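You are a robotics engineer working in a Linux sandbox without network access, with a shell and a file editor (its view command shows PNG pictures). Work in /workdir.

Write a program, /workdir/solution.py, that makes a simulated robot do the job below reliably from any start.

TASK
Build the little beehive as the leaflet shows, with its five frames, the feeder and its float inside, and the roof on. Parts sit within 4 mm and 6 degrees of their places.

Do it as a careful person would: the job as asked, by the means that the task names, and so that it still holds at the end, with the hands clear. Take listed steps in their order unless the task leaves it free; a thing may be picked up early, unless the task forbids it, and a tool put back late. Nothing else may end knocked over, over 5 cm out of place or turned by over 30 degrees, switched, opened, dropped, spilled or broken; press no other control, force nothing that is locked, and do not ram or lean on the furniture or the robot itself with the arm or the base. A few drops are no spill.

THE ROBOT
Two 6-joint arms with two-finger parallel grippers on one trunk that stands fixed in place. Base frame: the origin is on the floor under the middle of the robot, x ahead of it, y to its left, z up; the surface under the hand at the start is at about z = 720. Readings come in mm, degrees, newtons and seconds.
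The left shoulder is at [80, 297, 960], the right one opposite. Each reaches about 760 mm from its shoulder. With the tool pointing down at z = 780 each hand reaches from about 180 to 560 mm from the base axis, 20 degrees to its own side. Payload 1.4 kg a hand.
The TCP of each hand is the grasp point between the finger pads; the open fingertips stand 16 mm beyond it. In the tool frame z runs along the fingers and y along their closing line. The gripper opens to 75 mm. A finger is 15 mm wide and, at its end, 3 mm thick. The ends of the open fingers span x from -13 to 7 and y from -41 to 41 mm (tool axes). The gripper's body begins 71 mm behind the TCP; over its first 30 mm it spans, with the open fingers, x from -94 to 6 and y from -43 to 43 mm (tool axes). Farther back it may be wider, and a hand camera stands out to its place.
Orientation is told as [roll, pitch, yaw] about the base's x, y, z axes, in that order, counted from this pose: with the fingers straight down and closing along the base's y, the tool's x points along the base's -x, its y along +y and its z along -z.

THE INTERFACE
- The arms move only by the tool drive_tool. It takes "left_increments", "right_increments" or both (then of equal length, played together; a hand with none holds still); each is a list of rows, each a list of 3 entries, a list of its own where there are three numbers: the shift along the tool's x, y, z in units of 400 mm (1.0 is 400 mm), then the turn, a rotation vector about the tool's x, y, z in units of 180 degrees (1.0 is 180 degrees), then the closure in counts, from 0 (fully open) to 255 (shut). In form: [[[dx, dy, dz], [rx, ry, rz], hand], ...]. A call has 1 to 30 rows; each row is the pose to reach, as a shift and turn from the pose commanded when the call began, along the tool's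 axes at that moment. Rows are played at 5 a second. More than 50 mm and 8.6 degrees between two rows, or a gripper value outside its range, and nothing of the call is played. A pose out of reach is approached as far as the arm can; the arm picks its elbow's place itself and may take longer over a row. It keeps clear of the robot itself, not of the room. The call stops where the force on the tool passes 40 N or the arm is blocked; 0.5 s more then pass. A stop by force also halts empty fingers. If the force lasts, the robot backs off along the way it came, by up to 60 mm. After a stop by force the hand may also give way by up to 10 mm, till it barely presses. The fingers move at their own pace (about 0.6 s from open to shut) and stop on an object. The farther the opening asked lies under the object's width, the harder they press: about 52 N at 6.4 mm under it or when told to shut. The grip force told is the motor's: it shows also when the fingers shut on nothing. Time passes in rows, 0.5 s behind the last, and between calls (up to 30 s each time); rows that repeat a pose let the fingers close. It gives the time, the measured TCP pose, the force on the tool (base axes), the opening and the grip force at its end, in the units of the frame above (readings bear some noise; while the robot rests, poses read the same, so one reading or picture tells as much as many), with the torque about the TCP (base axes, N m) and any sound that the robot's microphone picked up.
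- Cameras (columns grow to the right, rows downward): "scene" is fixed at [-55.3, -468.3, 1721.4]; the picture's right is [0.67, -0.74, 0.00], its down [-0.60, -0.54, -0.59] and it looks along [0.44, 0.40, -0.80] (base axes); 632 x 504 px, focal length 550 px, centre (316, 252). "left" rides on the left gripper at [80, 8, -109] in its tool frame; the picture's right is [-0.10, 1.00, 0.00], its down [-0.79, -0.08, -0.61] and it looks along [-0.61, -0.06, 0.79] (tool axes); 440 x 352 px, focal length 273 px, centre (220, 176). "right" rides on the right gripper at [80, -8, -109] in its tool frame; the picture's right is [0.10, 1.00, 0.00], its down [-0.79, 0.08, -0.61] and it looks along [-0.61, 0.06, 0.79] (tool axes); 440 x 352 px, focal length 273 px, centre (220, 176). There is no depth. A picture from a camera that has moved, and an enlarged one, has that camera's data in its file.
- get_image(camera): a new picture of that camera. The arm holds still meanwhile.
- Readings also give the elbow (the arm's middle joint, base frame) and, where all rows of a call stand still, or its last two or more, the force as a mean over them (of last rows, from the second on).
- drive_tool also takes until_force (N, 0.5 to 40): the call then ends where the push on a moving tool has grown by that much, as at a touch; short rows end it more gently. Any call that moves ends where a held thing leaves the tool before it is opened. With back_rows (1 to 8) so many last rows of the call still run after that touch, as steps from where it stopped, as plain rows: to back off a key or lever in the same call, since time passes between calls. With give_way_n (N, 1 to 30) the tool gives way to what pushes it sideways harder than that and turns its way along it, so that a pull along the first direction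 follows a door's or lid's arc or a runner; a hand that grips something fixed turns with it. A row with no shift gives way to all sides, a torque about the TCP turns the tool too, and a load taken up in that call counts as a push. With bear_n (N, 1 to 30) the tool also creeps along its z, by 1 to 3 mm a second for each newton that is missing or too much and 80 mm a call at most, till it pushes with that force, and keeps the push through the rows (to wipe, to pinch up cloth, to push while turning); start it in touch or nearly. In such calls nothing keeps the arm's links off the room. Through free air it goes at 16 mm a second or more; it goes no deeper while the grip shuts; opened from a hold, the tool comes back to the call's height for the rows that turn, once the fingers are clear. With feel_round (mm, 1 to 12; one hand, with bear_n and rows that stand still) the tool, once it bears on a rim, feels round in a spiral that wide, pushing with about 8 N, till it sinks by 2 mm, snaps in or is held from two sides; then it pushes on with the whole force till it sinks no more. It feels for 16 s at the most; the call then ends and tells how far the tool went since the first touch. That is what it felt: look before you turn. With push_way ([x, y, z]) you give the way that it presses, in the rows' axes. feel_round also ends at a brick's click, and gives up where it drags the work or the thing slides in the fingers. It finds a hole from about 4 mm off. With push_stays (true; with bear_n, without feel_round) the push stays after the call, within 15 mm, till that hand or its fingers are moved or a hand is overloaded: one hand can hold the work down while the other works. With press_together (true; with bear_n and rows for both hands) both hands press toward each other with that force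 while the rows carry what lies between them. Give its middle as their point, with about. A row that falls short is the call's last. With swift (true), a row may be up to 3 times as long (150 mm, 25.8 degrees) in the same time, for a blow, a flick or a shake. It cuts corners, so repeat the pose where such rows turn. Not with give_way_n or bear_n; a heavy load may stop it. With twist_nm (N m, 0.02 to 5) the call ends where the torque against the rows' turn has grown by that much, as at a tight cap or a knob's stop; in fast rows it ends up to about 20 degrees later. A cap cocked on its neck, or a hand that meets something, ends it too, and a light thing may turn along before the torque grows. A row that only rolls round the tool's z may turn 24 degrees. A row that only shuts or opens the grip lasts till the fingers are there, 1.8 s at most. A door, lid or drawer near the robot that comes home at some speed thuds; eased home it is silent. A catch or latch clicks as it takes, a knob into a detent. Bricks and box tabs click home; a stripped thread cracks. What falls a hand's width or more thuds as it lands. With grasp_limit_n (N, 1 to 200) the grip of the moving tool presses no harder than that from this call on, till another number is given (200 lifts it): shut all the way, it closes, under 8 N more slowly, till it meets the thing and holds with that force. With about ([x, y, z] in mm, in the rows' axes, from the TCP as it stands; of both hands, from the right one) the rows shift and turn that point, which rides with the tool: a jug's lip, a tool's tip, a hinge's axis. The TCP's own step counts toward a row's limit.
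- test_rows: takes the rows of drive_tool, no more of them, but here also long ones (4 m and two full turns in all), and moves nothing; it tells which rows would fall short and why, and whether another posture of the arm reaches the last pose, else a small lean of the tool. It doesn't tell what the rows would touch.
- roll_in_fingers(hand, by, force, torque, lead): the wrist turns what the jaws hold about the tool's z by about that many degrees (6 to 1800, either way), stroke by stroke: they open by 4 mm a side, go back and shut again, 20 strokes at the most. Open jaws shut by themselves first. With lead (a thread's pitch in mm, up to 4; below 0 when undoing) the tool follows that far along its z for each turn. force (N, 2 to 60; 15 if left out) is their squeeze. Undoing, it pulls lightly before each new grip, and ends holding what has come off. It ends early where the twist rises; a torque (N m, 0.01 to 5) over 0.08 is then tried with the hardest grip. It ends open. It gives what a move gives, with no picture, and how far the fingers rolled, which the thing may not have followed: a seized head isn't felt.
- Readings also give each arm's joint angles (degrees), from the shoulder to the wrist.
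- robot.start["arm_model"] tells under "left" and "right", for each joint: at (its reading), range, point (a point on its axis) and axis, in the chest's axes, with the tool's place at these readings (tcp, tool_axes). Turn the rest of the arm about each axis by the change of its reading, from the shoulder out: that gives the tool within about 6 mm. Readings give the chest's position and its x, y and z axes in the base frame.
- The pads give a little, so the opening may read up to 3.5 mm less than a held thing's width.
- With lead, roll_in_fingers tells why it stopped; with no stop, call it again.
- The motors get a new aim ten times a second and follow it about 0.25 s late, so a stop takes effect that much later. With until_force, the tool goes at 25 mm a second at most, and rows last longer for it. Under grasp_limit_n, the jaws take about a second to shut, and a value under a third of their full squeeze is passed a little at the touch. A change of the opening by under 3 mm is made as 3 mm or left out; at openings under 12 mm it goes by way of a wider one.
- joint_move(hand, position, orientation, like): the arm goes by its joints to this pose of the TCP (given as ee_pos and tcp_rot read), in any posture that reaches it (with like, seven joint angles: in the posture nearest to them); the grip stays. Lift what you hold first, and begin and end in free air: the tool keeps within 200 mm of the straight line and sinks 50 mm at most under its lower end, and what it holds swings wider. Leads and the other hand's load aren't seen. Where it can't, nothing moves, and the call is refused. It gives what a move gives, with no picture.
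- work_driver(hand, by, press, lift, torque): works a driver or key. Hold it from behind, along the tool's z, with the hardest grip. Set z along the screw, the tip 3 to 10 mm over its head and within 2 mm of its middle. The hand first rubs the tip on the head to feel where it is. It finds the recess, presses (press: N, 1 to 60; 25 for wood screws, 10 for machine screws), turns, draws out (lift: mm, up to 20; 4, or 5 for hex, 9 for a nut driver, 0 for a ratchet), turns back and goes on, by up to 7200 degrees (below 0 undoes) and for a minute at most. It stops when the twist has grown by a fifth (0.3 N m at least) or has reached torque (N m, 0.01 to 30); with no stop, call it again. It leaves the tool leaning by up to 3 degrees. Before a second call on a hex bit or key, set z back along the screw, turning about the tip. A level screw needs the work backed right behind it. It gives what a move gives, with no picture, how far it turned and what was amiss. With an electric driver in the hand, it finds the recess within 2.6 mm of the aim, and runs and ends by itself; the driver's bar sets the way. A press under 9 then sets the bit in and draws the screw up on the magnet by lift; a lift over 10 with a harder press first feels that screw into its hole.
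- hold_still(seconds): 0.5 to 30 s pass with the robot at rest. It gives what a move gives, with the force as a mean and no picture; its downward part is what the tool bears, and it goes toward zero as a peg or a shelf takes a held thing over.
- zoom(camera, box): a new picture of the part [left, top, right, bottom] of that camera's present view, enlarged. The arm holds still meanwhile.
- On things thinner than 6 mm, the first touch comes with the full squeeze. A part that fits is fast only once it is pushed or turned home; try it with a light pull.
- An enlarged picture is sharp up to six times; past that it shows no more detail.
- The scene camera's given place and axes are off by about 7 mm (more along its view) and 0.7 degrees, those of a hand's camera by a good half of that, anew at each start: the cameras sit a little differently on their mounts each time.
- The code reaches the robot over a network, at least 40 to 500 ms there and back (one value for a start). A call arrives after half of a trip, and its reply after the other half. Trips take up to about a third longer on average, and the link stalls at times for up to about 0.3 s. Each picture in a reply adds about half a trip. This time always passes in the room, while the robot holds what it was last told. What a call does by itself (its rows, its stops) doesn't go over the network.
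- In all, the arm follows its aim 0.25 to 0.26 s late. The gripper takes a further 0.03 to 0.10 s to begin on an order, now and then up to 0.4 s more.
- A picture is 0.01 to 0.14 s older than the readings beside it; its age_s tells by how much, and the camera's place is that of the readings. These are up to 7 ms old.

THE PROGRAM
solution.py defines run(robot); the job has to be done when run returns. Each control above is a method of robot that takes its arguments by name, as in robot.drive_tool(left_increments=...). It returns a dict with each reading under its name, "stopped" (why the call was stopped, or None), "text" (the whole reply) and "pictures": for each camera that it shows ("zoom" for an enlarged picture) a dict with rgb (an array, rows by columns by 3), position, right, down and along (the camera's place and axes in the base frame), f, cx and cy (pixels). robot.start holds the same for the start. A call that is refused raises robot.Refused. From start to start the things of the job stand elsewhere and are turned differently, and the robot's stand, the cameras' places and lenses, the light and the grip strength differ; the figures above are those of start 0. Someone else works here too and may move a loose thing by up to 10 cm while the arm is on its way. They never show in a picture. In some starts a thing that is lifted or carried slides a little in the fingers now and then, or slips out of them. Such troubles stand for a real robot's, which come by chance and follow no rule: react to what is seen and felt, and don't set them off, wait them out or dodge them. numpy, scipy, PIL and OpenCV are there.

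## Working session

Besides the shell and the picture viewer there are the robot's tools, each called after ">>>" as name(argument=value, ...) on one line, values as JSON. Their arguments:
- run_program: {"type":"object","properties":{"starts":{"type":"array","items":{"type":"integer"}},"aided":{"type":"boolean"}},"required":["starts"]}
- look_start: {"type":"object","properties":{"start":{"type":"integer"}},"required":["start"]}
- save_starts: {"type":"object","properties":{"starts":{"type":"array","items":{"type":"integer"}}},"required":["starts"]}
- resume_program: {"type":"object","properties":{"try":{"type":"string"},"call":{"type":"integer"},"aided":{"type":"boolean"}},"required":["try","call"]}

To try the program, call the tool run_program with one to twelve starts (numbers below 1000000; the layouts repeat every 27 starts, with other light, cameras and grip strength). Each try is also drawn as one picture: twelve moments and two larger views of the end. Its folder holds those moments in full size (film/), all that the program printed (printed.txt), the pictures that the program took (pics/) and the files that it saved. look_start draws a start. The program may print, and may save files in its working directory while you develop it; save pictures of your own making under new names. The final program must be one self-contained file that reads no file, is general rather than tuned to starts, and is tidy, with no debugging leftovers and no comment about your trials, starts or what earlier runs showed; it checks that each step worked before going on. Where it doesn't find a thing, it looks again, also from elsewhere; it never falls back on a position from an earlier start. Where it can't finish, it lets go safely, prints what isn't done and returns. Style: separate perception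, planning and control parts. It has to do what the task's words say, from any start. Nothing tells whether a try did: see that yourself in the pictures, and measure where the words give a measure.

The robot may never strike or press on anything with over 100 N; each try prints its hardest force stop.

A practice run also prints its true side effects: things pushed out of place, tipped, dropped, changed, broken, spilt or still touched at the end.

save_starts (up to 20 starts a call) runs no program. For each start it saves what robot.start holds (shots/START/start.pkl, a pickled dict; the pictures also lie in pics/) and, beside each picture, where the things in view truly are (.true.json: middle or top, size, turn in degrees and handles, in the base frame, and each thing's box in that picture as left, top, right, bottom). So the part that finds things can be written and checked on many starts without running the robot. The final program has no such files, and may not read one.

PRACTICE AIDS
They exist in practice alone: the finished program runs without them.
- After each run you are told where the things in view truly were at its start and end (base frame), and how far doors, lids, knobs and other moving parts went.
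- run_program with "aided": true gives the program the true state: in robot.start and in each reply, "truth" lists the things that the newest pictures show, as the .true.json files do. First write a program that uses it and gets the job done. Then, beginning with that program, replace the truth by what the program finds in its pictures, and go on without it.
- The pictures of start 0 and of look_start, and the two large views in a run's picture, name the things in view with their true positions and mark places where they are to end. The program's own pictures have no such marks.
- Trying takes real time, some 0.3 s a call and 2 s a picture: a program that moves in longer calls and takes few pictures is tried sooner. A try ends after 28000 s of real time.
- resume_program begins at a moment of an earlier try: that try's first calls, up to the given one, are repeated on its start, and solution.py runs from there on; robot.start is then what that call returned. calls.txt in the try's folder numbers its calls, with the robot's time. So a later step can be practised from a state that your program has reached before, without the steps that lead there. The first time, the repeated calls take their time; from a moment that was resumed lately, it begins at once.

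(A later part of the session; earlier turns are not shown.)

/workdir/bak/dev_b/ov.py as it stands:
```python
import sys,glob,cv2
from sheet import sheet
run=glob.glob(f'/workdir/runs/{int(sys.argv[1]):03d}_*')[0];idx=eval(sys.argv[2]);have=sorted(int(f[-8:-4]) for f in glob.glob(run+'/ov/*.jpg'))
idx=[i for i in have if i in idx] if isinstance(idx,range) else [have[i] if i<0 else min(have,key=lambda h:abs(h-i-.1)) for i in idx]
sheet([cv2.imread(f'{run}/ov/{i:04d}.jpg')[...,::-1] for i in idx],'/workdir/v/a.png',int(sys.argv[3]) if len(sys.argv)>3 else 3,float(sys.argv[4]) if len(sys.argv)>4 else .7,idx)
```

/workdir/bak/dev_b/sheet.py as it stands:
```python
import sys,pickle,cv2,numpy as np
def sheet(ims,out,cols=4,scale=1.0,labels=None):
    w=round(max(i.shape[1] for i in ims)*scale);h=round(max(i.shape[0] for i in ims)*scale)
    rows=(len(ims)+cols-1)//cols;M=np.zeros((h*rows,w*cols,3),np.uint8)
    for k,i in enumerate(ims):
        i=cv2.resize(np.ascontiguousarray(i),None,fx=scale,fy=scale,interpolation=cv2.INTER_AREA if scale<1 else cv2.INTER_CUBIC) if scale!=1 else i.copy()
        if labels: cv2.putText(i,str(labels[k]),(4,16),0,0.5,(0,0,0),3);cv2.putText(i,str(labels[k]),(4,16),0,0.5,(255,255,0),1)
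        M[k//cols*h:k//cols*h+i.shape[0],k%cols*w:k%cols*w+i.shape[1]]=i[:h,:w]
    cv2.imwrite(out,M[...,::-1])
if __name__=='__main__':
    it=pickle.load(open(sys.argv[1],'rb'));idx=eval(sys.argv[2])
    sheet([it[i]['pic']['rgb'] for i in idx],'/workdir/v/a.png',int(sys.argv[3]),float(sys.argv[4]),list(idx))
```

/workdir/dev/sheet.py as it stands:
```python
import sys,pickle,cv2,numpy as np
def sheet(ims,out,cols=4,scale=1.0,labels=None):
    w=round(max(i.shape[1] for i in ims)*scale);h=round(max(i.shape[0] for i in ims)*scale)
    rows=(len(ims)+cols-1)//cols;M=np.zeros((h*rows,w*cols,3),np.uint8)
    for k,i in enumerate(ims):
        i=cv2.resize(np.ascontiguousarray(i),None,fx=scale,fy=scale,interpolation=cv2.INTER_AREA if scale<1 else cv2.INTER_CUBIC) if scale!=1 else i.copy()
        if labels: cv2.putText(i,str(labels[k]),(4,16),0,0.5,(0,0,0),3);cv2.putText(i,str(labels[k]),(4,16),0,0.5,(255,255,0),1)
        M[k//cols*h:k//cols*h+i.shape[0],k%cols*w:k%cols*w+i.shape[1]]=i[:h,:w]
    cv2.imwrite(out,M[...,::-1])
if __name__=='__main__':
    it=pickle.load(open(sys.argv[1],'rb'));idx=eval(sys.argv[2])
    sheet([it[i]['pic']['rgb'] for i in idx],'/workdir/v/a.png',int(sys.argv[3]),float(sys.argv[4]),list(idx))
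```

```bash
cd /workdir/dev; cat ov.py | head -30; ls ../runs/046_start170/ov | awk -F. '$1>=680 && $1<=735' | tr '\n' ' '; awk '$1>=684 && $1<=700' ../runs/046_start170/looks.txt | cut -c1-200; OMP_NUM_THREADS=1 python3 ov.py 46.170 "[688,691,695,698]" 2 1; cp ../v/a.png ../v/b.png;  OMP_NUM_THREADS=1 python3 ov.py 46.167 "[101,105,108,110]" 2 1; ls ../runs/046_start167/ov | awk -F. '$1>=80 && $1<=145' | tr '\n' ' '; awk '$1>=100 && $1<=140' ../runs/046_start167/looks.txt | cut -c1-200
```

```text
import sys,glob,cv2
from sheet import sheet
a=sys.argv[1].split('.');run=glob.glob('/workdir/runs/%03d_start%s'%(int(a[0]),a[1] if a[1:] else '*'))[0];idx=eval(sys.argv[2]);have=sorted(int(f[-8:-4]) for f in glob.glob(run+'/ov/*.jpg'))
idx=[i for i in have if i in idx] if isinstance(idx,range) else [have[i] if i<0 else min(have,key=lambda h:abs(h-i-.1)) for i in idx]
sheet([cv2.imread(f'{run}/ov/{i:04d}.jpg')[...,::-1] for i in idx],'/workdir/v/a.png',int(sys.argv[3]) if len(sys.argv)>3 else 3,float(sys.argv[4]) if len(sys.argv)>4 else .7,idx)
0680.jpg 0682.jpg 0683.jpg 0684.jpg 0688.jpg 0691.jpg 0693.jpg 0695.jpg 0698.jpg 0701.jpg 0703.jpg 0705.jpg 0707.jpg 0709.jpg 0711.jpg 0713.jpg 0715.jpg 0717.jpg 0719.jpg 0721.jpg 0723.jpg 0727.jpg 0728.jpg 0730.jpg 0734.jpg 684 scene camera 1842 wall rack:0.80/7 front wall:0.89/12 end wall 2:0.86/30 runner rack:0.84/56 floor:0.87/185 crown board:0.88/263 entrance block:0.88/17
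685 drive left 25 [176.4, 583.4, 1116.2] [-0.5, -1.5, -3.7] 23.6  []
686 drive right 3 [308.9, -79.0, 979.5] [-0.8, 0.2, 0.1] 47.9  []
687 drive right 22 [674.3, -451.6, 799.8] [1.0, 1.2, 5.5] 47.9  []
688 right camera 273 cork:0.52/28
689 drive right 2 [688.4, -464.1, 791.8] [-9.1, 4.7, 6.1] 47.9  []
690 drive right 5 [679.2, -477.0, 751.7] [-8.8, 2.4, 0.9] 47.9  []
691 right camera 273 cork:0.54/29
692 drive right 4 [678.8, -479.5, 750.8] [-9.1, 1.6, 1.5] 47.9  []
693 right camera 273 cork:0.56/28
694 drive right 4 [677.8, -479.9, 750.2] [-8.5, 1.8, 0.6] 47.9  []
695 right camera 273 cork:0.58/27
696 drive right 4 [667.7, -481.3, 776.2] [-2.6, 0.0, -2.2] 47.9  []
697 drive right 3 [662.5, -471.4, 791.7] [5.7, -0.9, -1.2] 47.9  []
698 right camera 273 cork:0.49/26
699 drive right 10 [662.8, -470.7, 916.4] [-7.4, 2.6, -1.3] 47.9  []
700 drive right 21 [165.6, -595.9, 1128.1] [2.3, -2.6, 2.6] 47.9  []
0082.jpg 0083.jpg 0086.jpg 0087.jpg 0089.jpg 0090.jpg 0092.jpg 0093.jpg 0095.jpg 0097.jpg 0099.jpg 0101.jpg 0105.jpg 0108.jpg 0110.jpg 0116.jpg 0119.jpg 0121.jpg 0127.jpg 0130.jpg 0133.jpg 0135.jpg 0139.jpg 0143.jpg 100 drive right 15 [426.5, -99.6, 951.4] [-5.8, -2.7, -1.9] 74.9  []
101 right camera 273 wall rack:0.86/18 back wall:0.83/42 runner rack:0.92/22 runner 1:0.81/37 runner 2:0.69/31 frame rack:0.90/10 frame 1:0.83/46 frame 2:0.78/29 floor:0.83/125 cork:0.53/24
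102 drive left 26 [166.8, 584.7, 1120.6] [-1.1, -1.6, -3.4] 74.9  []
103 drive right 3 [426.1, -99.5, 951.5] [-4.4, -1.0, -1.1] 48.0  []
104 drive right 9 [466.1, -46.4, 791.8] [-3.0, -3.0, 1.6] 48.0  []
105 right camera 273 floor:0.79/52 cork:0.57/29
106 drive right 2 [476.6, -50.8, 780.3] [0.9, 0.2, 1.2] 48.0  []
107 drive right 5 [491.3, -57.5, 758.7] [-2.5, -2.1, 1.2] 48.0  []
108 right camera 273 floor:0.81/30 cork:0.53/35
109 drive right 4 [492.4, -56.5, 759.2] [-2.5, -1.9, 1.2] 48.0  []
110 right camera 273 floor:0.84/28 cork:0.54/33
111 drive right 3 [492.6, -56.7, 759.1] [-3.7, -2.1, 1.7] 23.7  []
112 drive right 3 [493.5, -55.8, 759.4] [-1.7, -1.4, 1.9] 47.4  []
113 drive right 4 [494.2, -56.2, 796.4] [-0.4, -0.5, -1.9] 47.4  []
114 drive right 30 [477.2, -61.4, 917.0] [-3.6, -4.1, -0.2] 47.4  []
115 drive right 9 [478.1, -41.0, 796.3] [-1.8, -1.9, 1.3] 47.4  []
116 right camera 273 runner rack:0.89/8 frame rack:0.91/57 frame 1:0.83/21 floor:0.91/38 cork:0.61/36
117 drive right 2 [481.1, -38.2, 780.1] [-3.5, -5.0, 1.6] 47.4  []
118 drive right 5 [488.2, -46.9, 757.8] [-0.6, 0.6, 1.4] 47.4  []
119 right camera 273 frame rack:0.93/33 frame 1:0.61/6 floor:0.93/15 cork:0.62/46
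120 drive right 4 [488.7, -49.9, 755.0] [-0.4, 0.6, 0.7] 47.4  []
121 right camera 273 frame rack:0.89/33 floor:0.93/10 cork:0.66/45
122 drive right 3 [488.7, -49.9, 754.0] [-0.1, 0.0, 0.4] 23.0  []
123 drive right 3 [488.6, -49.9, 753.8] [-1.4, -0.6, 1.2] 48.0  []
124 drive right 4 [488.6, -51.3, 789.9] [-1.9, -1.6, -0.6] 48.0  []
125 drive right 30 [464.5, -52.7, 908.5] [3.0, 3.1, 0.3] 48.0  []
126 drive right 6 [467.7, -45.7, 794.5] [-3.8, -1.5, 1.5] 48.0  []
127 right camera 273 frame rack:0.90/11 frame 1:0.57/33 floor:0.80/57 cork:0.60/27
128 drive right 2 [478.3, -52.3, 780.0] [-3.1, -2.1, 1.5] 48.0  []
129 drive right 5 [493.3, -55.7, 759.1] [-2.7, -1.2, 0.7] 48.0  []
130 right camera 273 floor:0.84/33 cork:0.54/26
131 drive right 3 [493.6, -55.9, 759.3] [-3.2, -1.9, 1.5] 34.6  []
132 drive right 9 [473.9, -48.3, 790.5] [2.5, 2.4, -1.8] 34.6  []
133 right camera 273 frame 1:0.42/32 floor:0.76/38 cork:0.54/35
134 drive right 19 [310.7, -470.6, 793.6] [-0.7, 0.7, 2.0] 34.9  []
135 right camera 273 wall rack:0.49/6 back wall:0.82/47 runner rack:0.85/14 runner 1:0.62/9 runner 2:0.72/22 frame rack:0.91/24 floor:0.81/51 roof:0.88/70 float:0.88/32 cork:0.49/33
136 drive right 4 [310.5, -474.2, 758.6] [-0.1, 0.4, 2.3] 34.9  []
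137 drive right 4 [309.9, -471.9, 752.8] [-4.3, 0.8, 15.2] 34.9  []
138 drive right 12 [307.8, -473.8, 788.9] [0.9, -0.8, -1.3] 48.6  []
139 right camera 273 back wall:0.84/27 runner rack:0.88/11 runner 1:0.58/9 runner 2:0.80/14 frame rack:0.86/22 floor:0.84/31 roof:0.88/79 float:0.90/31 cork:0.69/37
140 drive right 21 [155.9, -606.9, 1128.4] [0.2, 0.2, -1.0] 48.6  []
```

View /workdir/v/b.png

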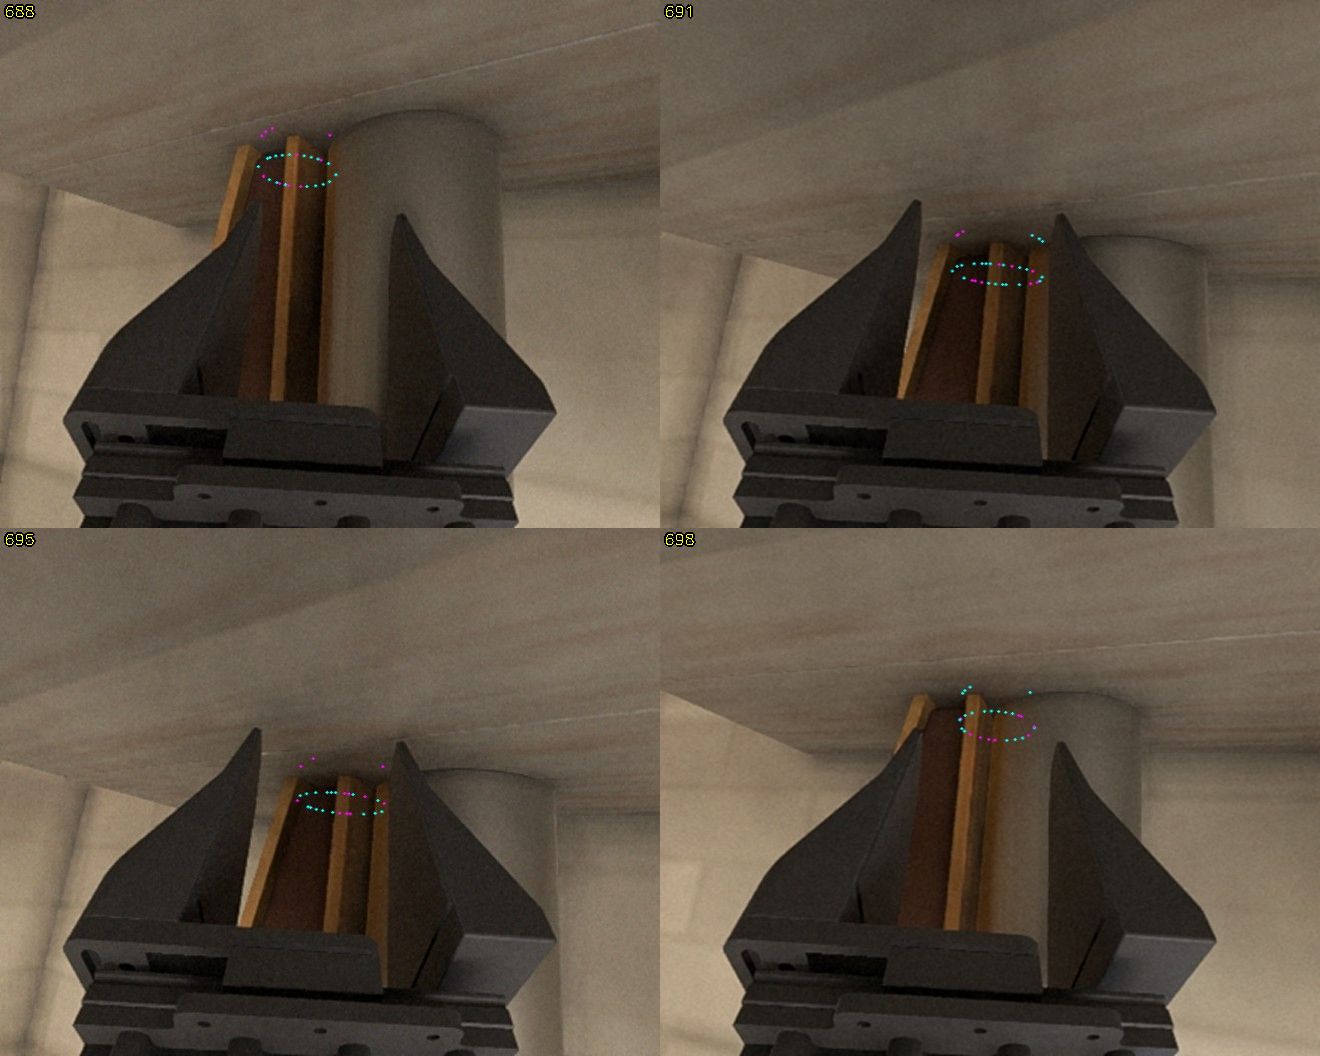

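View /workdir/v/a.png

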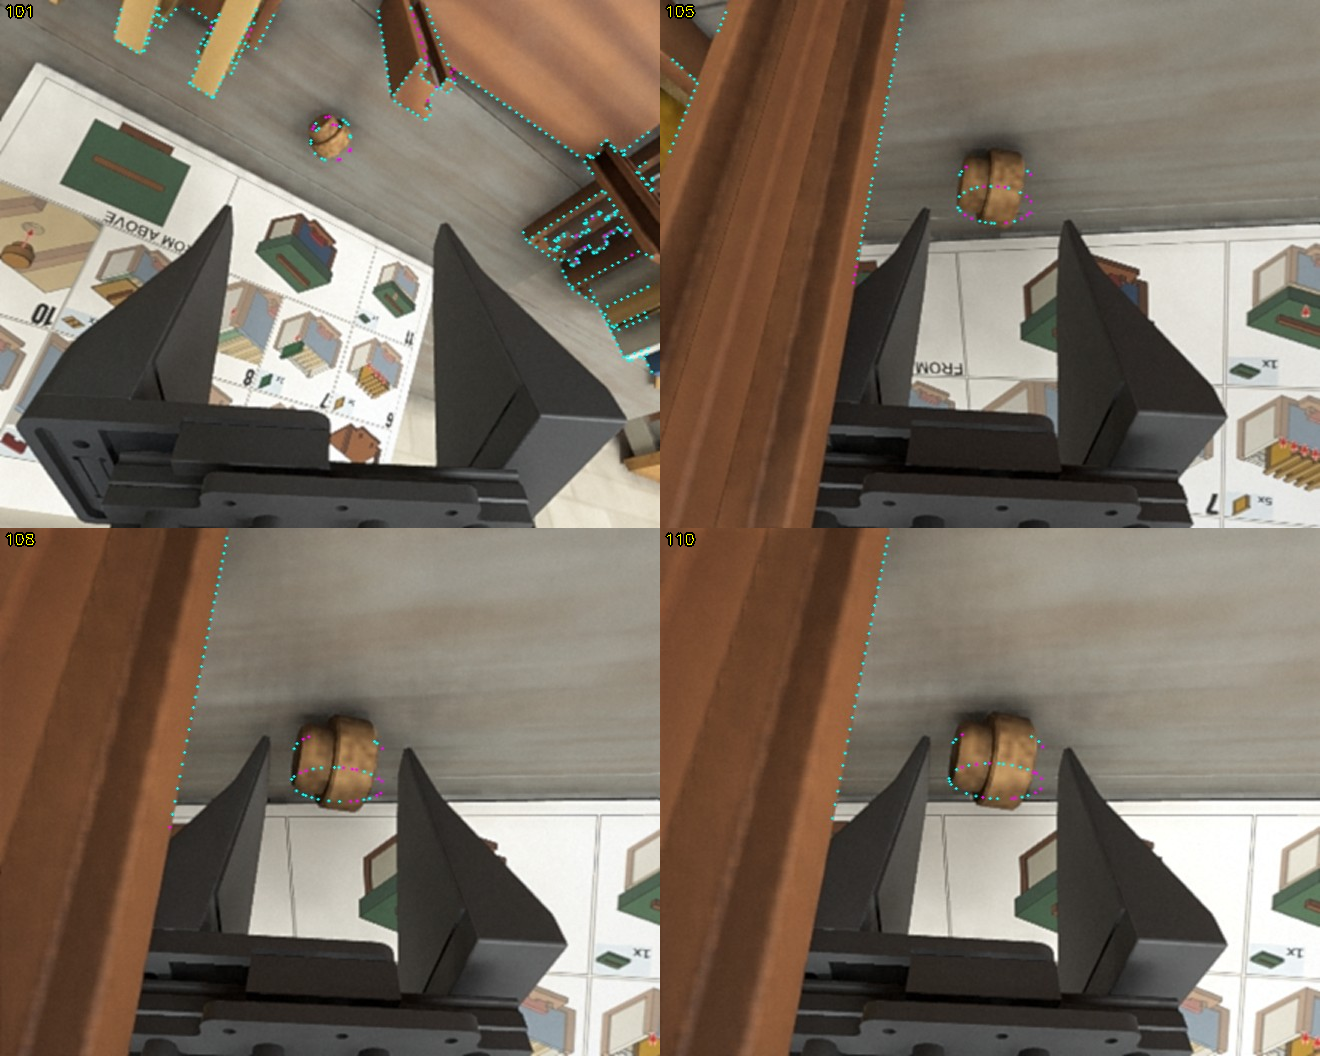

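```bash
cd /workdir/runs; for d in 0[2-4][0-9]_*; do [ -f $d/log.txt ] || continue; grep -h "slipped out" $d/log.txt | while read n rest; do prev=$(awk -v n=$n '$1==n' $d/looks.txt | cut -c1-90); nx=$(awk -v n=$n '$1>=n && /refound/' $d/log.txt | head -1 | cut -c1-90); echo "$d $n $(echo $rest | sed 's/PRINT the //; s/ has slipped.*//') | $prev | $nx"; done; done; ls -d 0[2-4][0-9]_* | wc -l
```

```text
024_start10 raise Dropped(f"the {self.load.name} |  | 
024_start10 m9_hand.Dropped: the front wall |  | 
024_start12 raise Dropped(f"the {self.load.name} |  | 
024_start12 m9_hand.Dropped: the feeder |  | 
027_start10 267 front wall | 267 drive left 15 [511.1, 358.5, 983.2] [-0.6, -0.3, -2.1] 0.0 stopped in row 3 (left hand | 271 NOTE refound front wall wall rack -15.8 53.6 22.5 -0.2 8.8 -0.0
027_start10 697 float | 697 drive right 12 [351.0, -166.9, 912.8] [0.0, 0.1, -0.8] 0.0 stopped in row 6 (right han | 701 NOTE refound float None 331.9 -209.2 722.3 -2.2 -1.3 67.7
028_start12 326 runner 2 | 326 drive left 9 [419.9, 351.6, 795.5] [0.4, -0.5, -2.4] 0.0 stopped in row 9 (left hand): | 330 NOTE refound runner 2 runner rack 1.0 33.1 6.2 -0.6 -1.2 -0.1
028_start27 216 back wall | 216 drive left 9 [475.7, 454.5, 879.9] [0.6, -0.8, 0.1] 0.0 stopped in row 9 (left hand):  | 220 NOTE refound back wall wall rack 1.0 -0.1 8.1 -0.2 0.0 -0.1
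028_start27 779 roof | 779 drive right 26 [428.8, -351.2, 923.4] [-0.2, -0.7, -2.4] 0.0 stopped in row 3 (right h | 783 NOTE refound roof None 427.2 -360.0 720.1 -0.1 -0.0 111.5
028_start29 639 float | 639 drive right 19 [382.7, -89.1, 941.6] [-1.9, -1.2, 0.3] 0.0 stopped in row 10 (right ha | 658 NOTE refound float None 383.2 -120.3 720.0 -0.0 0.0 91.8
028_start29 705 crown board | 705 drive left 30 [435.6, 726.2, 907.9] [0.0, 0.6, -0.2] 0.0 stopped in row 4 (left hand): | 709 NOTE refound crown board None 503.5 762.2 716.3 1.4 6.4 155.6
028_start34 356 runner 2 | 356 drive left 9 [472.4, 199.7, 805.7] [0.5, -1.2, -2.1] 0.0 stopped in row 9 (left hand): | 360 NOTE refound runner 2 runner rack -0.0 32.8 8.1 -7.5 -0.0 -0.1
028_start34 644 float | 644 drive right 14 [310.6, -268.1, 906.6] [-2.3, -0.3, -1.6] 0.0 stopped in row 5 (right h | 648 NOTE refound float None 278.9 -303.3 720.3 -1.4 -0.5 72.8
028_start6 313 runner 1 | 313 drive left 9 [401.7, 369.6, 805.2] [0.9, 0.2, -2.1] 0.0 stopped in row 9 (left hand):  | 317 NOTE refound runner 1 runner rack 6.6 -0.0 10.4 -0.4 -4.7 -0.3
031_start54 494 frame 4 | 494 drive left 9 [480.0, -96.0, 865.1] [0.3, -0.7, -1.5] 0.0 stopped in row 9 (left hand): | 498 NOTE refound frame 4 frame rack -13.8 -120.2 13.0 -0.1 5.8 -0.4
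031_start58 649 crown board | 649 drive left 30 [428.1, 728.3, 902.4] [0.0, 0.6, -1.9] 0.0 stopped in row 4 (left hand): | 653 NOTE refound crown board None 457.2 723.9 719.9 -0.0 -0.0 159.5
031_start60 596 feeder | 596 drive right 27 [397.7, -162.2, 994.6] [-1.0, -0.9, -0.6] 0.0 stopped in row 4 (right h | 
031_start60 raise Dropped(f"the {self.load.name} |  | 
031_start60 m9_hand.Dropped: the feeder |  | 
034_start83 132 end wall 2 | 132 drive left 9 [468.7, 580.1, 870.1] [0.3, 0.6, 0.5] 0.0 stopped in row 9 (left hand): t | 136 NOTE refound end wall 2 wall rack -0.7 127.5 7.9 -0.2 0.1 0.2
034_start83 333 runner 2 | 333 drive left 9 [471.0, 402.7, 803.2] [0.3, -0.6, -1.6] 0.0 stopped in row 9 (left hand): | 337 NOTE refound runner 2 runner rack -0.7 32.9 8.4 0.2 -0.0 -0.0
034_start93 642 crown board | 642 drive left 4 [394.7, 707.4, 765.8] [-0.2, 0.0, 0.6] 0.0 stopped in row 4 (left hand):  | 645 NOTE refound crown board None 342.5 698.3 720.0 -0.0 -0.0 -160.7
041_start108 390 runner 2 | 390 drive left 9 [469.5, 402.0, 805.0] [0.0, 0.5, -1.8] 0.0 stopped in row 9 (left hand):  | 394 NOTE refound runner 2 runner rack 0.5 32.9 7.2 -0.1 -0.2 0.0
041_start119 392 runner 2 | 392 drive left 9 [468.2, 302.6, 798.2] [0.0, 0.6, -2.3] 0.0 stopped in row 9 (left hand):  | 396 NOTE refound runner 2 runner rack 0.2 33.2 7.4 0.4 0.0 0.0
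041_start119 806 roof | 806 drive right 26 [397.3, -442.0, 965.9] [-1.6, -0.3, -1.6] 0.0 stopped in row 5 (right h | 810 NOTE refound roof None 401.2 -457.5 719.9 -0.0 0.0 66.0
044_start141 207 back wall | 207 drive left 9 [373.9, 454.7, 876.0] [1.2, -0.6, -1.3] 0.0 stopped in row 9 (left hand): | 211 NOTE refound back wall wall rack 0.9 0.1 8.1 -0.1 0.0 0.0
046_start167 80 cork | 80 drive right 30 [475.7, -128.0, 904.7] [-0.7, -1.0, -0.1] 0.0 stopped in row 7 (right ha | 101 NOTE refound cork None 493.0 -66.0 720.0 -0.0 -0.0 -1.8
046_start173 418 frame 3 | 418 drive right 9 [483.2, -150.3, 857.2] [1.3, -0.4, -2.5] 6.0  [] | 422 NOTE refound frame 3 frame rack -14.6 -78.4 14.3 0.1 6.1 -0.7
046_start175 319 runner 1 | 319 drive left 9 [370.9, 320.7, 808.5] [0.0, -1.2, -2.4] 0.0 stopped in row 9 (left hand): | 323 NOTE refound runner 1 runner rack 0.0 0.5 7.3 0.4 0.4 0.0
046_start175 362 runner 2 | 362 drive left 9 [372.1, 353.7, 806.0] [0.1, -0.1, -2.3] 0.0 stopped in row 9 (left hand): | 366 NOTE refound runner 2 runner rack -0.3 33.6 7.3 -1.1 -0.1 0.1
106
```

```bash
cd /workdir; cat src/m2_shapes.py
```

```text
from m1_base import *

# ======================================================================================
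# Shapes of the kit and of the robot: unions of boxes. A part's origin is the middle of its
# foot, x runs along it, z is up. The hive's front is its -y side.
# ======================================================================================

# Colour of a top and of a side face as (red - green, blue - green, brightness), all logarithmic
# and counted from the table's colour, and the spread of the first two.
MATERIALS = {
    "table": ((0, 0, 0), (0, 0, -0.5), 0.045),
    "white": ((-0.04, 0.03, 0.33), (0, -0.02, -0.22), 0.05),
    "blue": ((-0.35, 0.34, -0.19), (-0.28, 0.30, -0.67), 0.08),
    "wood": ((0.31, -0.23, -0.35), (0.34, -0.28, -0.72), 0.06),
    "pine": ((0.15, -0.35, 0.07), (0.19, -0.39, -0.54), 0.065),
    "cork": ((0.21, -0.31, 0.0), (0.24, -0.35, -0.55), 0.065),
    "comb": ((0.33, -0.84, -1.0), (0.33, -0.84, -1.3), 0.16),
    "green": ((-0.52, -0.30, -0.26), (-0.49, -0.38, -1.04), 0.11),
    "felt": ((-0.26, -0.11, -0.41), (-0.25, -0.11, -0.56), 0.055),
    "red": ((0.74, -0.05, -0.25), (0.75, -0.09, -0.65), 0.11),
    "steel": ((-0.05, 0.08, 0.1), (0.10, -0.07, -0.7), 0.13),
    "paint": ((-0.05, 0.11, -0.6), (-0.05, 0.11, -1.1), 0.07),
    "robot": ((-0.05, 0.09, -0.8), (-0.05, 0.09, -1.1), 0.07),
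}
MATERIAL = {name: k for k, name in enumerate(MATERIALS)}
COLOUR = np.array([m[:2] for m in MATERIALS.values()], np.float32)
COLOUR_SPREAD = np.array([m[2] for m in MATERIALS.values()], np.float32)
SAMPLE_STEP = 1.5


class Shape:
    """Boxes, and samples of the edges that a camera can see on them."""

    def __init__(self, boxes, lines=None):
        corners = np.array([b[:3] for b in boxes], float)
        self.low, self.high = corners.min(2), corners.max(2)
        self.material = np.array([MATERIAL[b[3]] for b in boxes])
        self.bounds = np.array([self.low.min(0), self.high.max(0)])
        self.middle = self.bounds.mean(0)
        self.corners = np.array(list(itertools.product(*self.bounds.T)))
        runs = list(self._box_edges()) if lines is None else [self._line(*line) for line in lines]
        runs = [run for run in runs if len(run[0])]
        self.points = np.concatenate([run[0] for run in runs] + [np.zeros((0, 3))])
        self.along = np.concatenate([np.tile(run[1], (len(run[0]), 1)) for run in runs] + [np.zeros((0, 3))])
        self.edge = np.repeat(np.arange(len(runs)), [len(run[0]) for run in runs]).astype(int)

    @staticmethod
    def _line(a, b):
        a, b = np.array(a, float), np.array(b, float)
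        length = np.linalg.norm(b - a)
        count = max(1, round(length / SAMPLE_STEP))
        return a + np.outer((np.arange(count) + 0.5) / count, b - a), (b - a) / length

    def _box_edges(self):
        """The stretches of the boxes' edges where the surface of the union bends."""
        for low, high in zip(self.low, self.high):
            for axis, su, sv in itertools.product(range(3), (-1, 1), (-1, 1)):
                u, v = np.eye(3)[(axis + 1) % 3] * su, np.eye(3)[(axis + 2) % 3] * sv
                start = np.where(u + v > 0, high, low)
                points, along = self._line(start, np.where(np.arange(3) == axis, high, start))
                beside, other, across = (self.distance(points + 0.05 * d) <= 0 for d in (u - v, v - u, u + v))
                convex, concave = ~(beside | other | across), across & (beside != other)
                rounding = 0.15 * (u + v) * convex[:, None]
                yield (points - rounding)[convex | concave], along

    def distance(self, points):
        """Distance of points from the shape, below zero inside."""
        out = np.maximum(self.low - points[:, None], points[:, None] - self.high)
        return (np.linalg.norm(np.maximum(out, 0), axis=2) + np.minimum(out.max(2), 0)).min(1)


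def block(half_x, half_y, z, material):
    return [((-half_x, half_x), (-half_y, half_y), z, material)]


def mirrored(boxes, axes):
    for axis in axes:
        k = "xy".index(axis)
        boxes = boxes + [b[:k] + ((-b[k][0], -b[k][1]),) + b[k + 1:] for b in boxes]
    return boxes


def ring(radius, z, sides=24):
    rim = moved_ring(radius, z, sides)
    return list(zip(rim, np.roll(rim, 1, axis=0)))


def moved_ring(radius, z, sides):
    return turn("z", np.arange(sides) * 360 / sides)[:, :3] @ [radius, 0, z, 1]


def disc(radius, z, material):
    return [b for a in np.arange(9, 90, 12) * DEG for b in block(radius * np.cos(a), radius * np.sin(a), z, material)]


FLOOR_TOP, POST_TOP, WALL_HEIGHT = 14.7, 129.7, 115.0
END_WALL_X, LONG_WALL_Y, SLOT_Y = 106.3, 76.3, 12.05
LEDGE_TOP, SLOT_BOTTOM, NOTCH_BOTTOM, LUG_BOTTOM = 87.9, 78.2, 20.0, 85.5


def floor_boxes():
    z = (FLOOR_TOP, POST_TOP)
    post = [((101.3, 117), (71.3, 87), z, "wood"), ((95.4, 101.3), (81.7, 87), z, "wood"),
            ((111.7, 117), (65.4, 71.3), z, "wood"), ((95.4, 100.7), (65.4, 70.7), z, "wood")]
    holder = [((40.6, 47.9), (-101, -83.5), (FLOOR_TOP, 30.3), "wood"),
              ((34.3, 40.6), (-101, -95.9), (FLOOR_TOP, 30.3), "wood")]
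    landing = [((-70, 70), (-125.2, -87), (0, FLOOR_TOP), "wood")]
    return block(117, 87, (0, FLOOR_TOP), "wood") + landing + mirrored(post, "xy") + mirrored(holder, "x")


def long_wall_boxes(material):
    z = (67.9, LEDGE_TOP)
    ledge = [((-92.5, 92.5), (-9.9, -5), z, "pine"), ((-92.5, 92.5), (-18, -14.2), z, "pine"),
             ((-90.7, 90.7), (-14.2, -9.9), (z[0], SLOT_BOTTOM), "pine")]
    return block(99, 5, (0, WALL_HEIGHT), material) + ledge + mirrored([((90.7, 92.5), (-14.2, -9.9), z, "pine")], "x")


def runner_boxes():
    teeth = [((max(-90, x - 7.2), min(90, x + 7.2)), (-1.9, 1.9), (NOTCH_BOTTOM, 30), "steel") for x in range(-90, 91, 30)]
    return block(90, 1.9, (0, NOTCH_BOTTOM), "steel") + teeth


SHAPES = {
    "floor": Shape(floor_boxes()),
    "end wall": Shape(block(69, 5, (0, WALL_HEIGHT), "white")),
    "back wall": Shape(long_wall_boxes("white")),
    "front wall": Shape(long_wall_boxes("blue")),
    "entrance block": Shape(block(40, 6, (8.6, 30), "red") + mirrored([((10.2, 40), (-6, 6), (0, 8.6), "red")], "x")),
    "runner": Shape(runner_boxes()),
    "frame": Shape(block(69, 7, (LUG_BOTTOM, 93), "pine") + block(49, 1.5, (6, LUG_BOTTOM), "comb") + block(49, 7, (-0.5, 6), "pine")
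                   + mirrored([((49, 55), (-10, 10), (-0.5, 84.6), "pine")], "x")),
    "feeder": Shape(block(52, 8, (0, 4), "green") + mirrored([((-54.3, 54.3), (8, 11), (0, 92.8), "green")], "y")
                    + mirrored([((52, 54.3), (-8, 8), (0, 92.8), "green"), ((54.3, 69), (-7, 7), (LUG_BOTTOM, 92.8), "green")], "x")),
    "float": Shape(block(48, 6, (0, 12), "pine")),
    "crown board": Shape(block(116, 86, (5.2, 11.2), "pine") + mirrored([((43.2, 56.8), (-60, 60), (11.2, 28), "wood")], "x")),
    "cork": Shape(disc(17, (11, 24), "cork") + disc(12, (0, 11), "cork"), ring(16.8, 23.9) + ring(16.8, 11.3)),
    "roof": Shape(block(127, 97, (0, 48.5), "felt") + block(90, 9, (48.5, 68), "wood")),
    "wall rack": Shape([((-113, 113), (-13.7, 141.3), (0, 35.5), "wood")]),
    "runner rack": Shape([((-104, 104), (-10.5, 44), (0, 17.5), "wood")]),
    "frame rack": Shape([((-69, 69), (-220.4, 18.7), (0, 17.3), "wood")]),
}

# How far a part strays in its seat (standard deviations: mm along, and degrees about, its axes).
PLAY = {
    "end wall": ((1.2, 0.3, 0.1), (0.25, 0.1, 0.2)), "back wall": ((1.2, 0.3, 0.1), (0.25, 0.1, 0.2)),
    "front wall": ((1.2, 0.3, 0.1), (0.25, 0.1, 0.2)), "entrance block": ((0.5, 0.9, 0.1), (0.5, 0.1, 0.8)),
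    "runner": ((0.4, 0.3, 0.15), (1.0, 0.1, 0.1)), "frame": ((1.4, 0.6, 0.2), (0.4, 0.1, 0.5)),
    "feeder": ((1.4, 0.6, 0.2), (0.4, 0.1, 0.5)), "float": ((2.5, 1.2, 1), (0.5, 0.5, 1)),
    "crown board": ((1, 1, 0.2), (0.1, 0.1, 0.5)), "cork": ((0.7, 0.7, 0.5), (0.5, 0.5, 0.5)), "roof": ((2, 2, 0.5), (0.2, 0.2, 1)),
}

# What stands in each rack: name, kind and the place of its slot.
RACKS = {
    "wall rack": [("back wall", "back wall", 0), ("front wall", "front wall", 53.1),
                  ("end wall 1", "end wall", 90.3), ("end wall 2", "end wall", 127.4)],
    "runner rack": [("runner 1", "runner", 0), ("runner 2", "runner", 33)],
    "frame rack": [(f"frame {k + 1}", "frame", -40.05 * k) for k in range(5)] + [("feeder", "feeder", -200.25)],
}
RACK_SEAT = 8.0
# Counted from the runner rack: the bench's front edge, its ends, and the space that is left to the leaflet and the props.
BENCH_FRONT, BENCH_ENDS = -250.0, (-925.0, 565.0)
BACKDROP = Shape([((125 + 0.45 * z, 600), (-560, 60), (z, z + 50), "table") for z in range(0, 300, 50)]
                 + [((230, 600), (-900, -560), (0, 300), "table")], [])
SMALL = ("entrance block", "float", "cork")
LOOSE = ("floor", "roof", "crown board") + SMALL
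KIND = {name: kind for slots in RACKS.values() for name, kind, _ in slots} | {name: name for name in LOOSE}


def finger_thickness(height):
    return 3.2 + 0.21 * height if height < 28 else min(30.0, 9.1 + 0.5 * (height - 28))


def finger_shape(sign):
    """A finger in tool axes, counted from its pad: a stack of boxes, with its straight edges as lines."""
    heights = (0, 2, 4, 7, 10, 14, 18, 23, 28, 35, 43, 52, 61, 75, 87)
    boxes = [((-6.5 - 0.95 * (a + b) / 2 if b <= 61 else -94, 6.5), (0, sign * finger_thickness((a + b) / 2)),
              (16 - b, 16 - a), "robot") for a, b in zip(heights, heights[1:])]
    return Shape(boxes, [])


FINGERS = {sign: finger_shape(sign) for sign in (-1, 1)}
PALM = Shape([((-94, 9), (-44, 44), (-105, -62), "robot"), ((-80, -8), (-36, 36), (-200, -105), "robot"),
              ((-150, -80), (-36, 36), (-200, -130), "robot"), ((-14, 72), (-10, 10), (-136, -116), "robot"),
              ((68, 102), (-24, 24), (-138, -103), "robot")], [])
LINKS = {1: Shape([((-40, 40), (-45, 45), (-45, UPPER_ARM + 40), "robot")], []),
         2: Shape([((-100, 35), (-45, 45), (-40, 60), "robot"), ((-92, -28), (-36, 36), (60, FOREARM + 35), "robot")], []),
         3: Shape([((-45, 45), (-45, 45), (-35, WRIST + 35), "robot")], [])}
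PLATFORM_FRONT = 163.0
PLATFORM_BOX = [((-80, PLATFORM_FRONT), (-428, 428), (796, 859), "paint")]
PLATFORM = Shape(PLATFORM_BOX, [])
PLATFORM_EDGE = Shape(PLATFORM_BOX, [((PLATFORM_FRONT, -400, 858.9), (PLATFORM_FRONT, 400, 858.9))])
POSTS = Shape([((-72, -18), (-27, 27), (860, 1500), "robot")] + mirrored([((10, 110), (250, 350), (860, 1000), "robot")], "y"), [])
TRUNK = [(PLATFORM, np.eye(4)), (POSTS, np.eye(4))]


def hand_shapes(tool, opening):
    return [(PALM, tool)] + [(FINGERS[sign], tool @ shift(0, sign * opening / 2, 0)) for sign in (-1, 1)]
```

```bash
cd /workdir/dev; awk '$1<=66' ../runs/046_start170/looks.txt | grep -v drive | cut -c1-40 > /tmp/a; awk '$1<=66' ../runs/046_start170/looks.txt | grep -v drive | grep -o "^[0-9]* [a-z]*\|cork:[^ ]*\|float:[^ ]*\|entrance block:[^ ]*" | tr '\n' ' '; cat ../src/m4_track.py
```

```text
3 scene 5 left 7 right 9 right 11 left 13 right 15 left 17 left 19 right 21 left 23 left 26 scene 28 right 30 left 32 left 34 left 37 scene 39 right cork:0.53/23 41 left 43 left entrance block:0.65/27 45 right cork:0.47/14 47 right float:0.87/29 50 left entrance block:0.71/24 52 left entrance block:0.81/32 54 left 57 right entrance block:0.74/18 60 right float:0.90/29 cork:0.59/7 62 right from m3_belief import *

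# ======================================================================================
# Perception 2: tracking. The shapes' edges are laid over a picture, matched to edges of the
# right colours, and the belief is corrected by what is left between them.
# ======================================================================================


def colour_features(rgb):
    r, g, b = np.moveaxis(np.log(rgb.astype(np.float32) + 12), -1, 0)
    return np.stack([r - g, b - g, (r + g + b) / 3], -1)


def sample(image, uv):
    flat = (uv.reshape(len(uv), -1, 2) - 0.5).astype(np.float32)
    values = cv2.remap(image, flat[..., 0], flat[..., 1], cv2.INTER_LINEAR, borderMode=cv2.BORDER_REPLICATE)
    return values.reshape(uv.shape[:-1] + image.shape[2:])


def cast(shapes, origin, rays):
    """For each ray: how far it gets, which shape it hits (-1: none), the material, and 1 if a side face."""
    depth = np.where(rays[:, 2] < -1e-3, (TABLE - 2 - origin[2]) / np.minimum(rays[:, 2], -1e-3), 1e5)
    owner, material, side = np.full(len(rays), -1), np.zeros(len(rays), int), np.zeros(len(rays), int)
    for k, (shape, T) in enumerate(shapes):
        start, inverse = (origin - T[:3, 3]) @ T[:3, :3], 1 / (T[:3, :3].T @ rays.T + 1e-12)
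        a, b = (shape.bounds - start)[..., None] * inverse
        leave = np.maximum(a, b).min(0)
        near = np.nonzero((np.minimum(a, b).max(0) < np.minimum(leave, depth)) & (leave > 0))[0]
        if not len(near):
            continue
        a, b = ((corner - start).T[..., None] * inverse[:, None, near] for corner in (shape.low, shape.high))
        enter = np.minimum(a, b)
        reach = enter.max(0)
        reach[(reach > np.maximum(a, b).min(0)) | (reach < 0)] = 1e9
        box, column = reach.argmin(0), np.arange(len(near))
        closer = reach[box, column] < depth[near]
        hit, box, column = near[closer], box[closer], column[closer]
        depth[hit], owner[hit], material[hit] = reach[box, column], k, shape.material[box]
        side[hit] = np.abs(T[2, enter[:, box, column].argmax(0)]) < 0.6
    return depth, owner, material, side


class Picture:
    """A picture with its camera, which may be shrunk for coarse work."""

    def __init__(self, camera, rgb, focal, centre, table_colour):
        self.camera, self.rgb, self.focal, self.centre = camera, rgb, focal, np.array(centre, float)
        self.size = np.array(rgb.shape[1::-1])
        self.table_colour = table_colour
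        self.smooth = cv2.GaussianBlur(rgb.astype(np.float32), (0, 0), 0.7)

    def shrunk(self, factor):
        width, height = self.size // factor
        small = cv2.resize(self.rgb[:height * factor, :width * factor], (width, height), interpolation=cv2.INTER_AREA)
        return self if factor == 1 else Picture(self.camera, small, self.focal / factor, self.centre / factor, self.table_colour)

    def colours(self, uv):
        return colour_features(sample(self.smooth, uv)) - self.table_colour

    def project(self, points):
        local = moved(inv(self.camera.pose), points)
        depth = np.maximum(local[..., 2], 1e-3)
        return self.centre + self.focal * local[..., :2] / depth[..., None], depth

    def inside(self, uv, margin=0):
        return ((uv > margin) & (uv < self.size - margin)).all(-1)

    def rays(self, uv):
        """Rays through pixels, scaled so that the way along them is the depth."""
        return np.c_[(uv - self.centre) / self.focal, np.ones(len(uv))] @ self.camera.pose[:3, :3].T

    def cast(self, shapes, uv):
        return cast(shapes, self.camera.pose[:3, 3], self.rays(uv))

    def pixels(self, spacing, low=(0, 0), high=None):
        high = self.size if high is None else high
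        return np.stack(np.meshgrid(*(np.arange(a + spacing / 2, b, spacing) for a, b in zip(low, high))), -1)


def colour_misfit(colours, material, side):
    """Squared distance in hue from a material, in units of its spread, which is wider in the shade.

    Gloss changes how rich a colour shows, so some of that is forgiven.
    """
    expected = COLOUR[material, side]
    hue = expected[..., :2]
    richness = np.clip((colours[..., :2] * hue).sum(-1) / ((hue ** 2).sum(-1) + 1e-6), 0.8, 1.35)
    shade = 1 + 1.6 * np.maximum(np.minimum(expected[..., 2], -0.5) - 0.15 - colours[..., 2], 0)
    return ((colours[..., :2] - richness[..., None] * hue) ** 2).sum(-1) / (COLOUR_SPREAD[material] * shade) ** 2


class Edges:
    """The edge samples that should show in a picture, and the edges found across each of them."""

    SPACING, ASIDE, REACH = 5.0, 1.8, 13

    def __init__(self, picture, things, shapes):
        self.picture = picture
        columns = [self._samples(k, thing) for k, thing in enumerate(things)]
        self.thing, self.edge, self.points, self.uv, self.depth, self.normal = (np.concatenate(c) for c in zip(*columns))
        self.keep(picture.cast(shapes, self.uv)[0] > self.depth - 1.2)
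        sides = [picture.cast(shapes, self.uv + sign * self.ASIDE * self.normal) for sign in (-1, 1)]
        owner, self.material, self.side = (np.stack([s[k] for s in sides], 1) for k in (1, 2, 3))
        contrast = np.diff(COLOUR[self.material, self.side], axis=1)[:, 0]
        self.keep((owner == self.thing[:, None]).any(1) & (self.material != MATERIAL["robot"]).all(1)
                  & ((np.abs(contrast).max(1) > 0.12) | (owner < 0).any(1)))
        if len(self.uv):
            self._find_candidates()

    def keep(self, mask):
        for name, value in vars(self).items():
            if isinstance(value, np.ndarray):
                setattr(self, name, value[mask])

    def _samples(self, k, thing):
        shape, T = thing.shape, thing.pose
        points = moved(T, shape.points)
        uv, depth = self.picture.project(points)
        along = self.picture.project(points + SAMPLE_STEP * shape.along @ T[:3, :3].T)[0] - uv
        length = np.linalg.norm(along, axis=1) + 1e-9
        shown = (depth > 30) & self.picture.inside(uv, 5) & (points[:, 2] > TABLE + 2)
        chosen = shown & (np.diff(np.cumsum(np.minimum(length, self.SPACING) * shown) // self.SPACING, prepend=0) > 0)
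        normal = (along / length[:, None])[:, ::-1] * [1, -1]
        return np.full(chosen.sum(), k), (shape.edge + 1000 * k)[chosen], points[chosen], uv[chosen], depth[chosen], normal[chosen]

    def _find_candidates(self):
        """Across each sample: where the picture has edges, and how well the colours on both sides fit."""
        across = np.arange(-self.REACH - 2, self.REACH + 2.1, 0.5)
        along = self.normal[:, ::-1] * [-1, 1]
        uv = self.uv[:, None] + across[:, None] * self.normal[:, None]
        profile = sum(sample(self.picture.smooth, uv + d * along[:, None]) for d in (-1.5, 0, 1.5)) / 3
        slope = np.linalg.norm(profile[:, 2:] - profile[:, :-2], axis=2)
        before, middle, after = slope[:, 2:-4], slope[:, 3:-3], slope[:, 4:-2]
        strength = middle / (profile[:, 4:-4].mean(2) + 25)
        peak = (middle > before) & (middle >= after) & (strength > 0.025)
        self.offsets = across[4:-4] + 0.25 * (before - after) / np.minimum(before - 2 * middle + after, -1e-6) * peak
        colours = colour_features(profile) - self.picture.table_colour
        both = colours[:, :-8], colours[:, 8:]
        fit = peak * np.minimum(strength / 0.07, 1)
        for k, colour in enumerate(both):
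            material, side = self.material[:, k, None], self.side[:, k, None]
            fit = fit * np.maximum(np.exp(-colour_misfit(colour, material, side) / 5), np.where(material == 0, 0.3, 0.01))
        expected = np.diff(COLOUR[self.material, self.side][..., 2], axis=1)
        self.fit = fit * np.maximum(np.exp(-((both[1] - both[0])[..., 2] - expected) ** 2 / 0.5), 0.15)

    def gradient(self):
        """How each sample moves across its edge (pixels) with a twist of its thing in the base frame."""
        C, picture = self.picture.camera.pose, self.picture
        local = np.c_[self.normal * picture.focal, -((self.uv - picture.centre) * self.normal).sum(1)]
        way = local / self.depth[:, None] @ C[:3, :3].T
        return np.c_[way, np.cross(self.points, way)]

    def match(self, expected, window):
        """The likeliest offset of each sample's edge near the expected one, and the trust in it."""
        weights = self.fit * np.exp(-0.5 * ((self.offsets - expected[:, None]) / window[:, None]) ** 2)
        total = weights.sum(1)
        return (weights * self.offsets).sum(1) / (total + 1e-9), total / (total + 0.06)


class View:
    """One picture's part in a round of fitting: its edge samples as linear functions of the belief."""

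    SHAPE_ERROR = 0.2

    def __init__(self, belief, picture, things, others, widest):
        self.edges = edges = Edges(picture, things, [(thing.shape, thing.pose) for thing in things] + others)
        shown, column = np.unique(edges.thing, return_inverse=True)
        self.D = np.concatenate([belief.relative(things[k], picture.camera) for k in shown] + [np.zeros((0, len(belief.cov)))])
        self.A = np.zeros((len(edges.uv), len(self.D)))
        np.put_along_axis(self.A, 6 * column[:, None] + np.arange(6), edges.gradient(), 1)
        vague = np.sqrt(np.maximum(((self.A @ (self.D @ belief.cov @ self.D.T)) * self.A).sum(1), 0))
        blur = self.SHAPE_ERROR * picture.focal / edges.depth
        self.least = np.hypot(0.72, blur)
        self.window = np.maximum(np.clip(1.5 * vague + 1, 1, min(widest, 7)), self.least)
        self.shared = (0.25 ** 2 + blur ** 2) / 2

    def pull(self, twists, trust):
        """The information and the pull of the edges that match once the things have moved by these twists."""
        offsets, matched = self.edges.match(self.A @ twists, self.window)
        variance = self.window ** 2 / 2 + np.bincount(self.edges.edge, matched)[self.edges.edge] * self.shared
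        weighted = self.A.T * (trust[self.edges.thing] * matched / variance)
        self.window = np.maximum(self.window * 0.76, self.least)
        return weighted @ self.A, weighted @ offsets

    def tally(self, twists, count):
        """For each thing: how many samples found their edge, and how many there are."""
        matched = self.edges.match(self.A @ twists, np.maximum(self.window, 1.15 * self.least))[1]
        return np.bincount(self.edges.thing, matched, count), np.bincount(self.edges.thing, minlength=count)


class Fit:
    """Corrects the belief by pictures: from shrunk ones and wide windows, where it is vague, down to the full ones."""

    def __init__(self, belief, pictures, ignored=()):
        self.belief, self.pictures, self.things = belief, pictures, belief.known()
        self.others = belief.robot_shapes()
        self.trust = np.array([thing not in ignored for thing in self.things])
        self.change, self.gain = np.zeros(len(belief.cov)), None
        self.found, self.count = np.zeros((2, len(pictures), len(self.things)))
        reach = np.array([self._vagueness(picture) for picture in pictures])
        for _ in range(6 if self.things else 0):
            factor = np.clip(np.ceil(reach / 6), 1, 4).astype(int)
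            last = reach.max() < 1.6 and self.gain is not None
            self._round([picture.shrunk(f) for picture, f in zip(pictures, factor)], reach / factor)
            reach = np.minimum(reach / 2.2, np.where(factor == 1, 1.5, 6.0 * (factor - 1)))
            if last or self.gain is None:
                break
        if self.gain is not None:
            D, K = self.gain
            B = belief.cov @ D.T
            belief.cov -= B @ ((K + K.T) / 2) @ B.T

    def _vagueness(self, picture):
        """How far (pixels) the vaguest thing in view may show from where it is believed to be."""
        worst = 0.0
        for thing in self.things:
            middle = thing.middle
            uv, depth = picture.project(middle)
            if picture.inside(uv, -60) and depth > 30:
                A = picture.camera.pose[:3, :2].T @ adjoint(shift(*-middle))[:3] @ self.belief.relative(thing, picture.camera)
                worst = max(worst, np.sqrt(np.diag(A @ self.belief.cov @ A.T).max()) * picture.focal / depth)
        return 1.5 * worst + 1

    def _round(self, pictures, widest):
        views = {k: View(self.belief, picture, self.things, self.others, widest[k]) for k, picture in enumerate(pictures)}
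        views = {k: view for k, view in views.items() if len(view.A) >= 6}
        if not views:
            return
        D = np.concatenate([view.D for view in views.values()])
        S, cuts = D @ self.belief.cov @ D.T, np.cumsum([len(view.D) for view in views.values()])[:-1]
        done, twists = D @ self.change, np.zeros(len(D))
        for _ in range(9):
            blocks, pulls = zip(*(view.pull(part, self.trust) for view, part in zip(views.values(), np.split(twists, cuts))))
            H = linalg.block_diag(*blocks)
            system = np.eye(len(D)) + H @ S
            pull = np.linalg.solve(system, np.concatenate(pulls) + H @ done)
            twists = S @ pull - done
        for (k, view), part in zip(views.items(), np.split(twists, cuts)):
            self.found[k], self.count[k] = view.tally(part, len(self.things))
        change = self.belief.cov @ (D.T @ pull)
        self.belief.correct(change - self.change)
        self.change, self.gain = change, (D, np.linalg.solve(system, H))

    def seen(self, things, pictures=slice(None)):
        """The share of these things' edge samples that found an edge, and how many there were."""
        chosen = [thing in things for thing in self.things]
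        count = self.count[pictures, chosen].sum()
        return self.found[pictures, chosen].sum() / max(count, 1), count

    def evidence(self, things):
        """Edges found count for these things' poses, edges missed against them."""
        share, count = self.seen(things)
        return (share - 0.55) * count

    def shows(self, things):
        share, count = self.seen(things)
        return count >= 10 and share >= 0.5

    def denies(self, things):
        """Whether the things are missing in the pictures as a whole, and no single picture shows them clearly."""
        share, count = self.seen(things)
        singles = [self.seen(things, k) for k in range(len(self.pictures))]
        return count >= 10 and share < 0.5 and not any(count >= 80 and share > 0.65 for share, count in singles)
```

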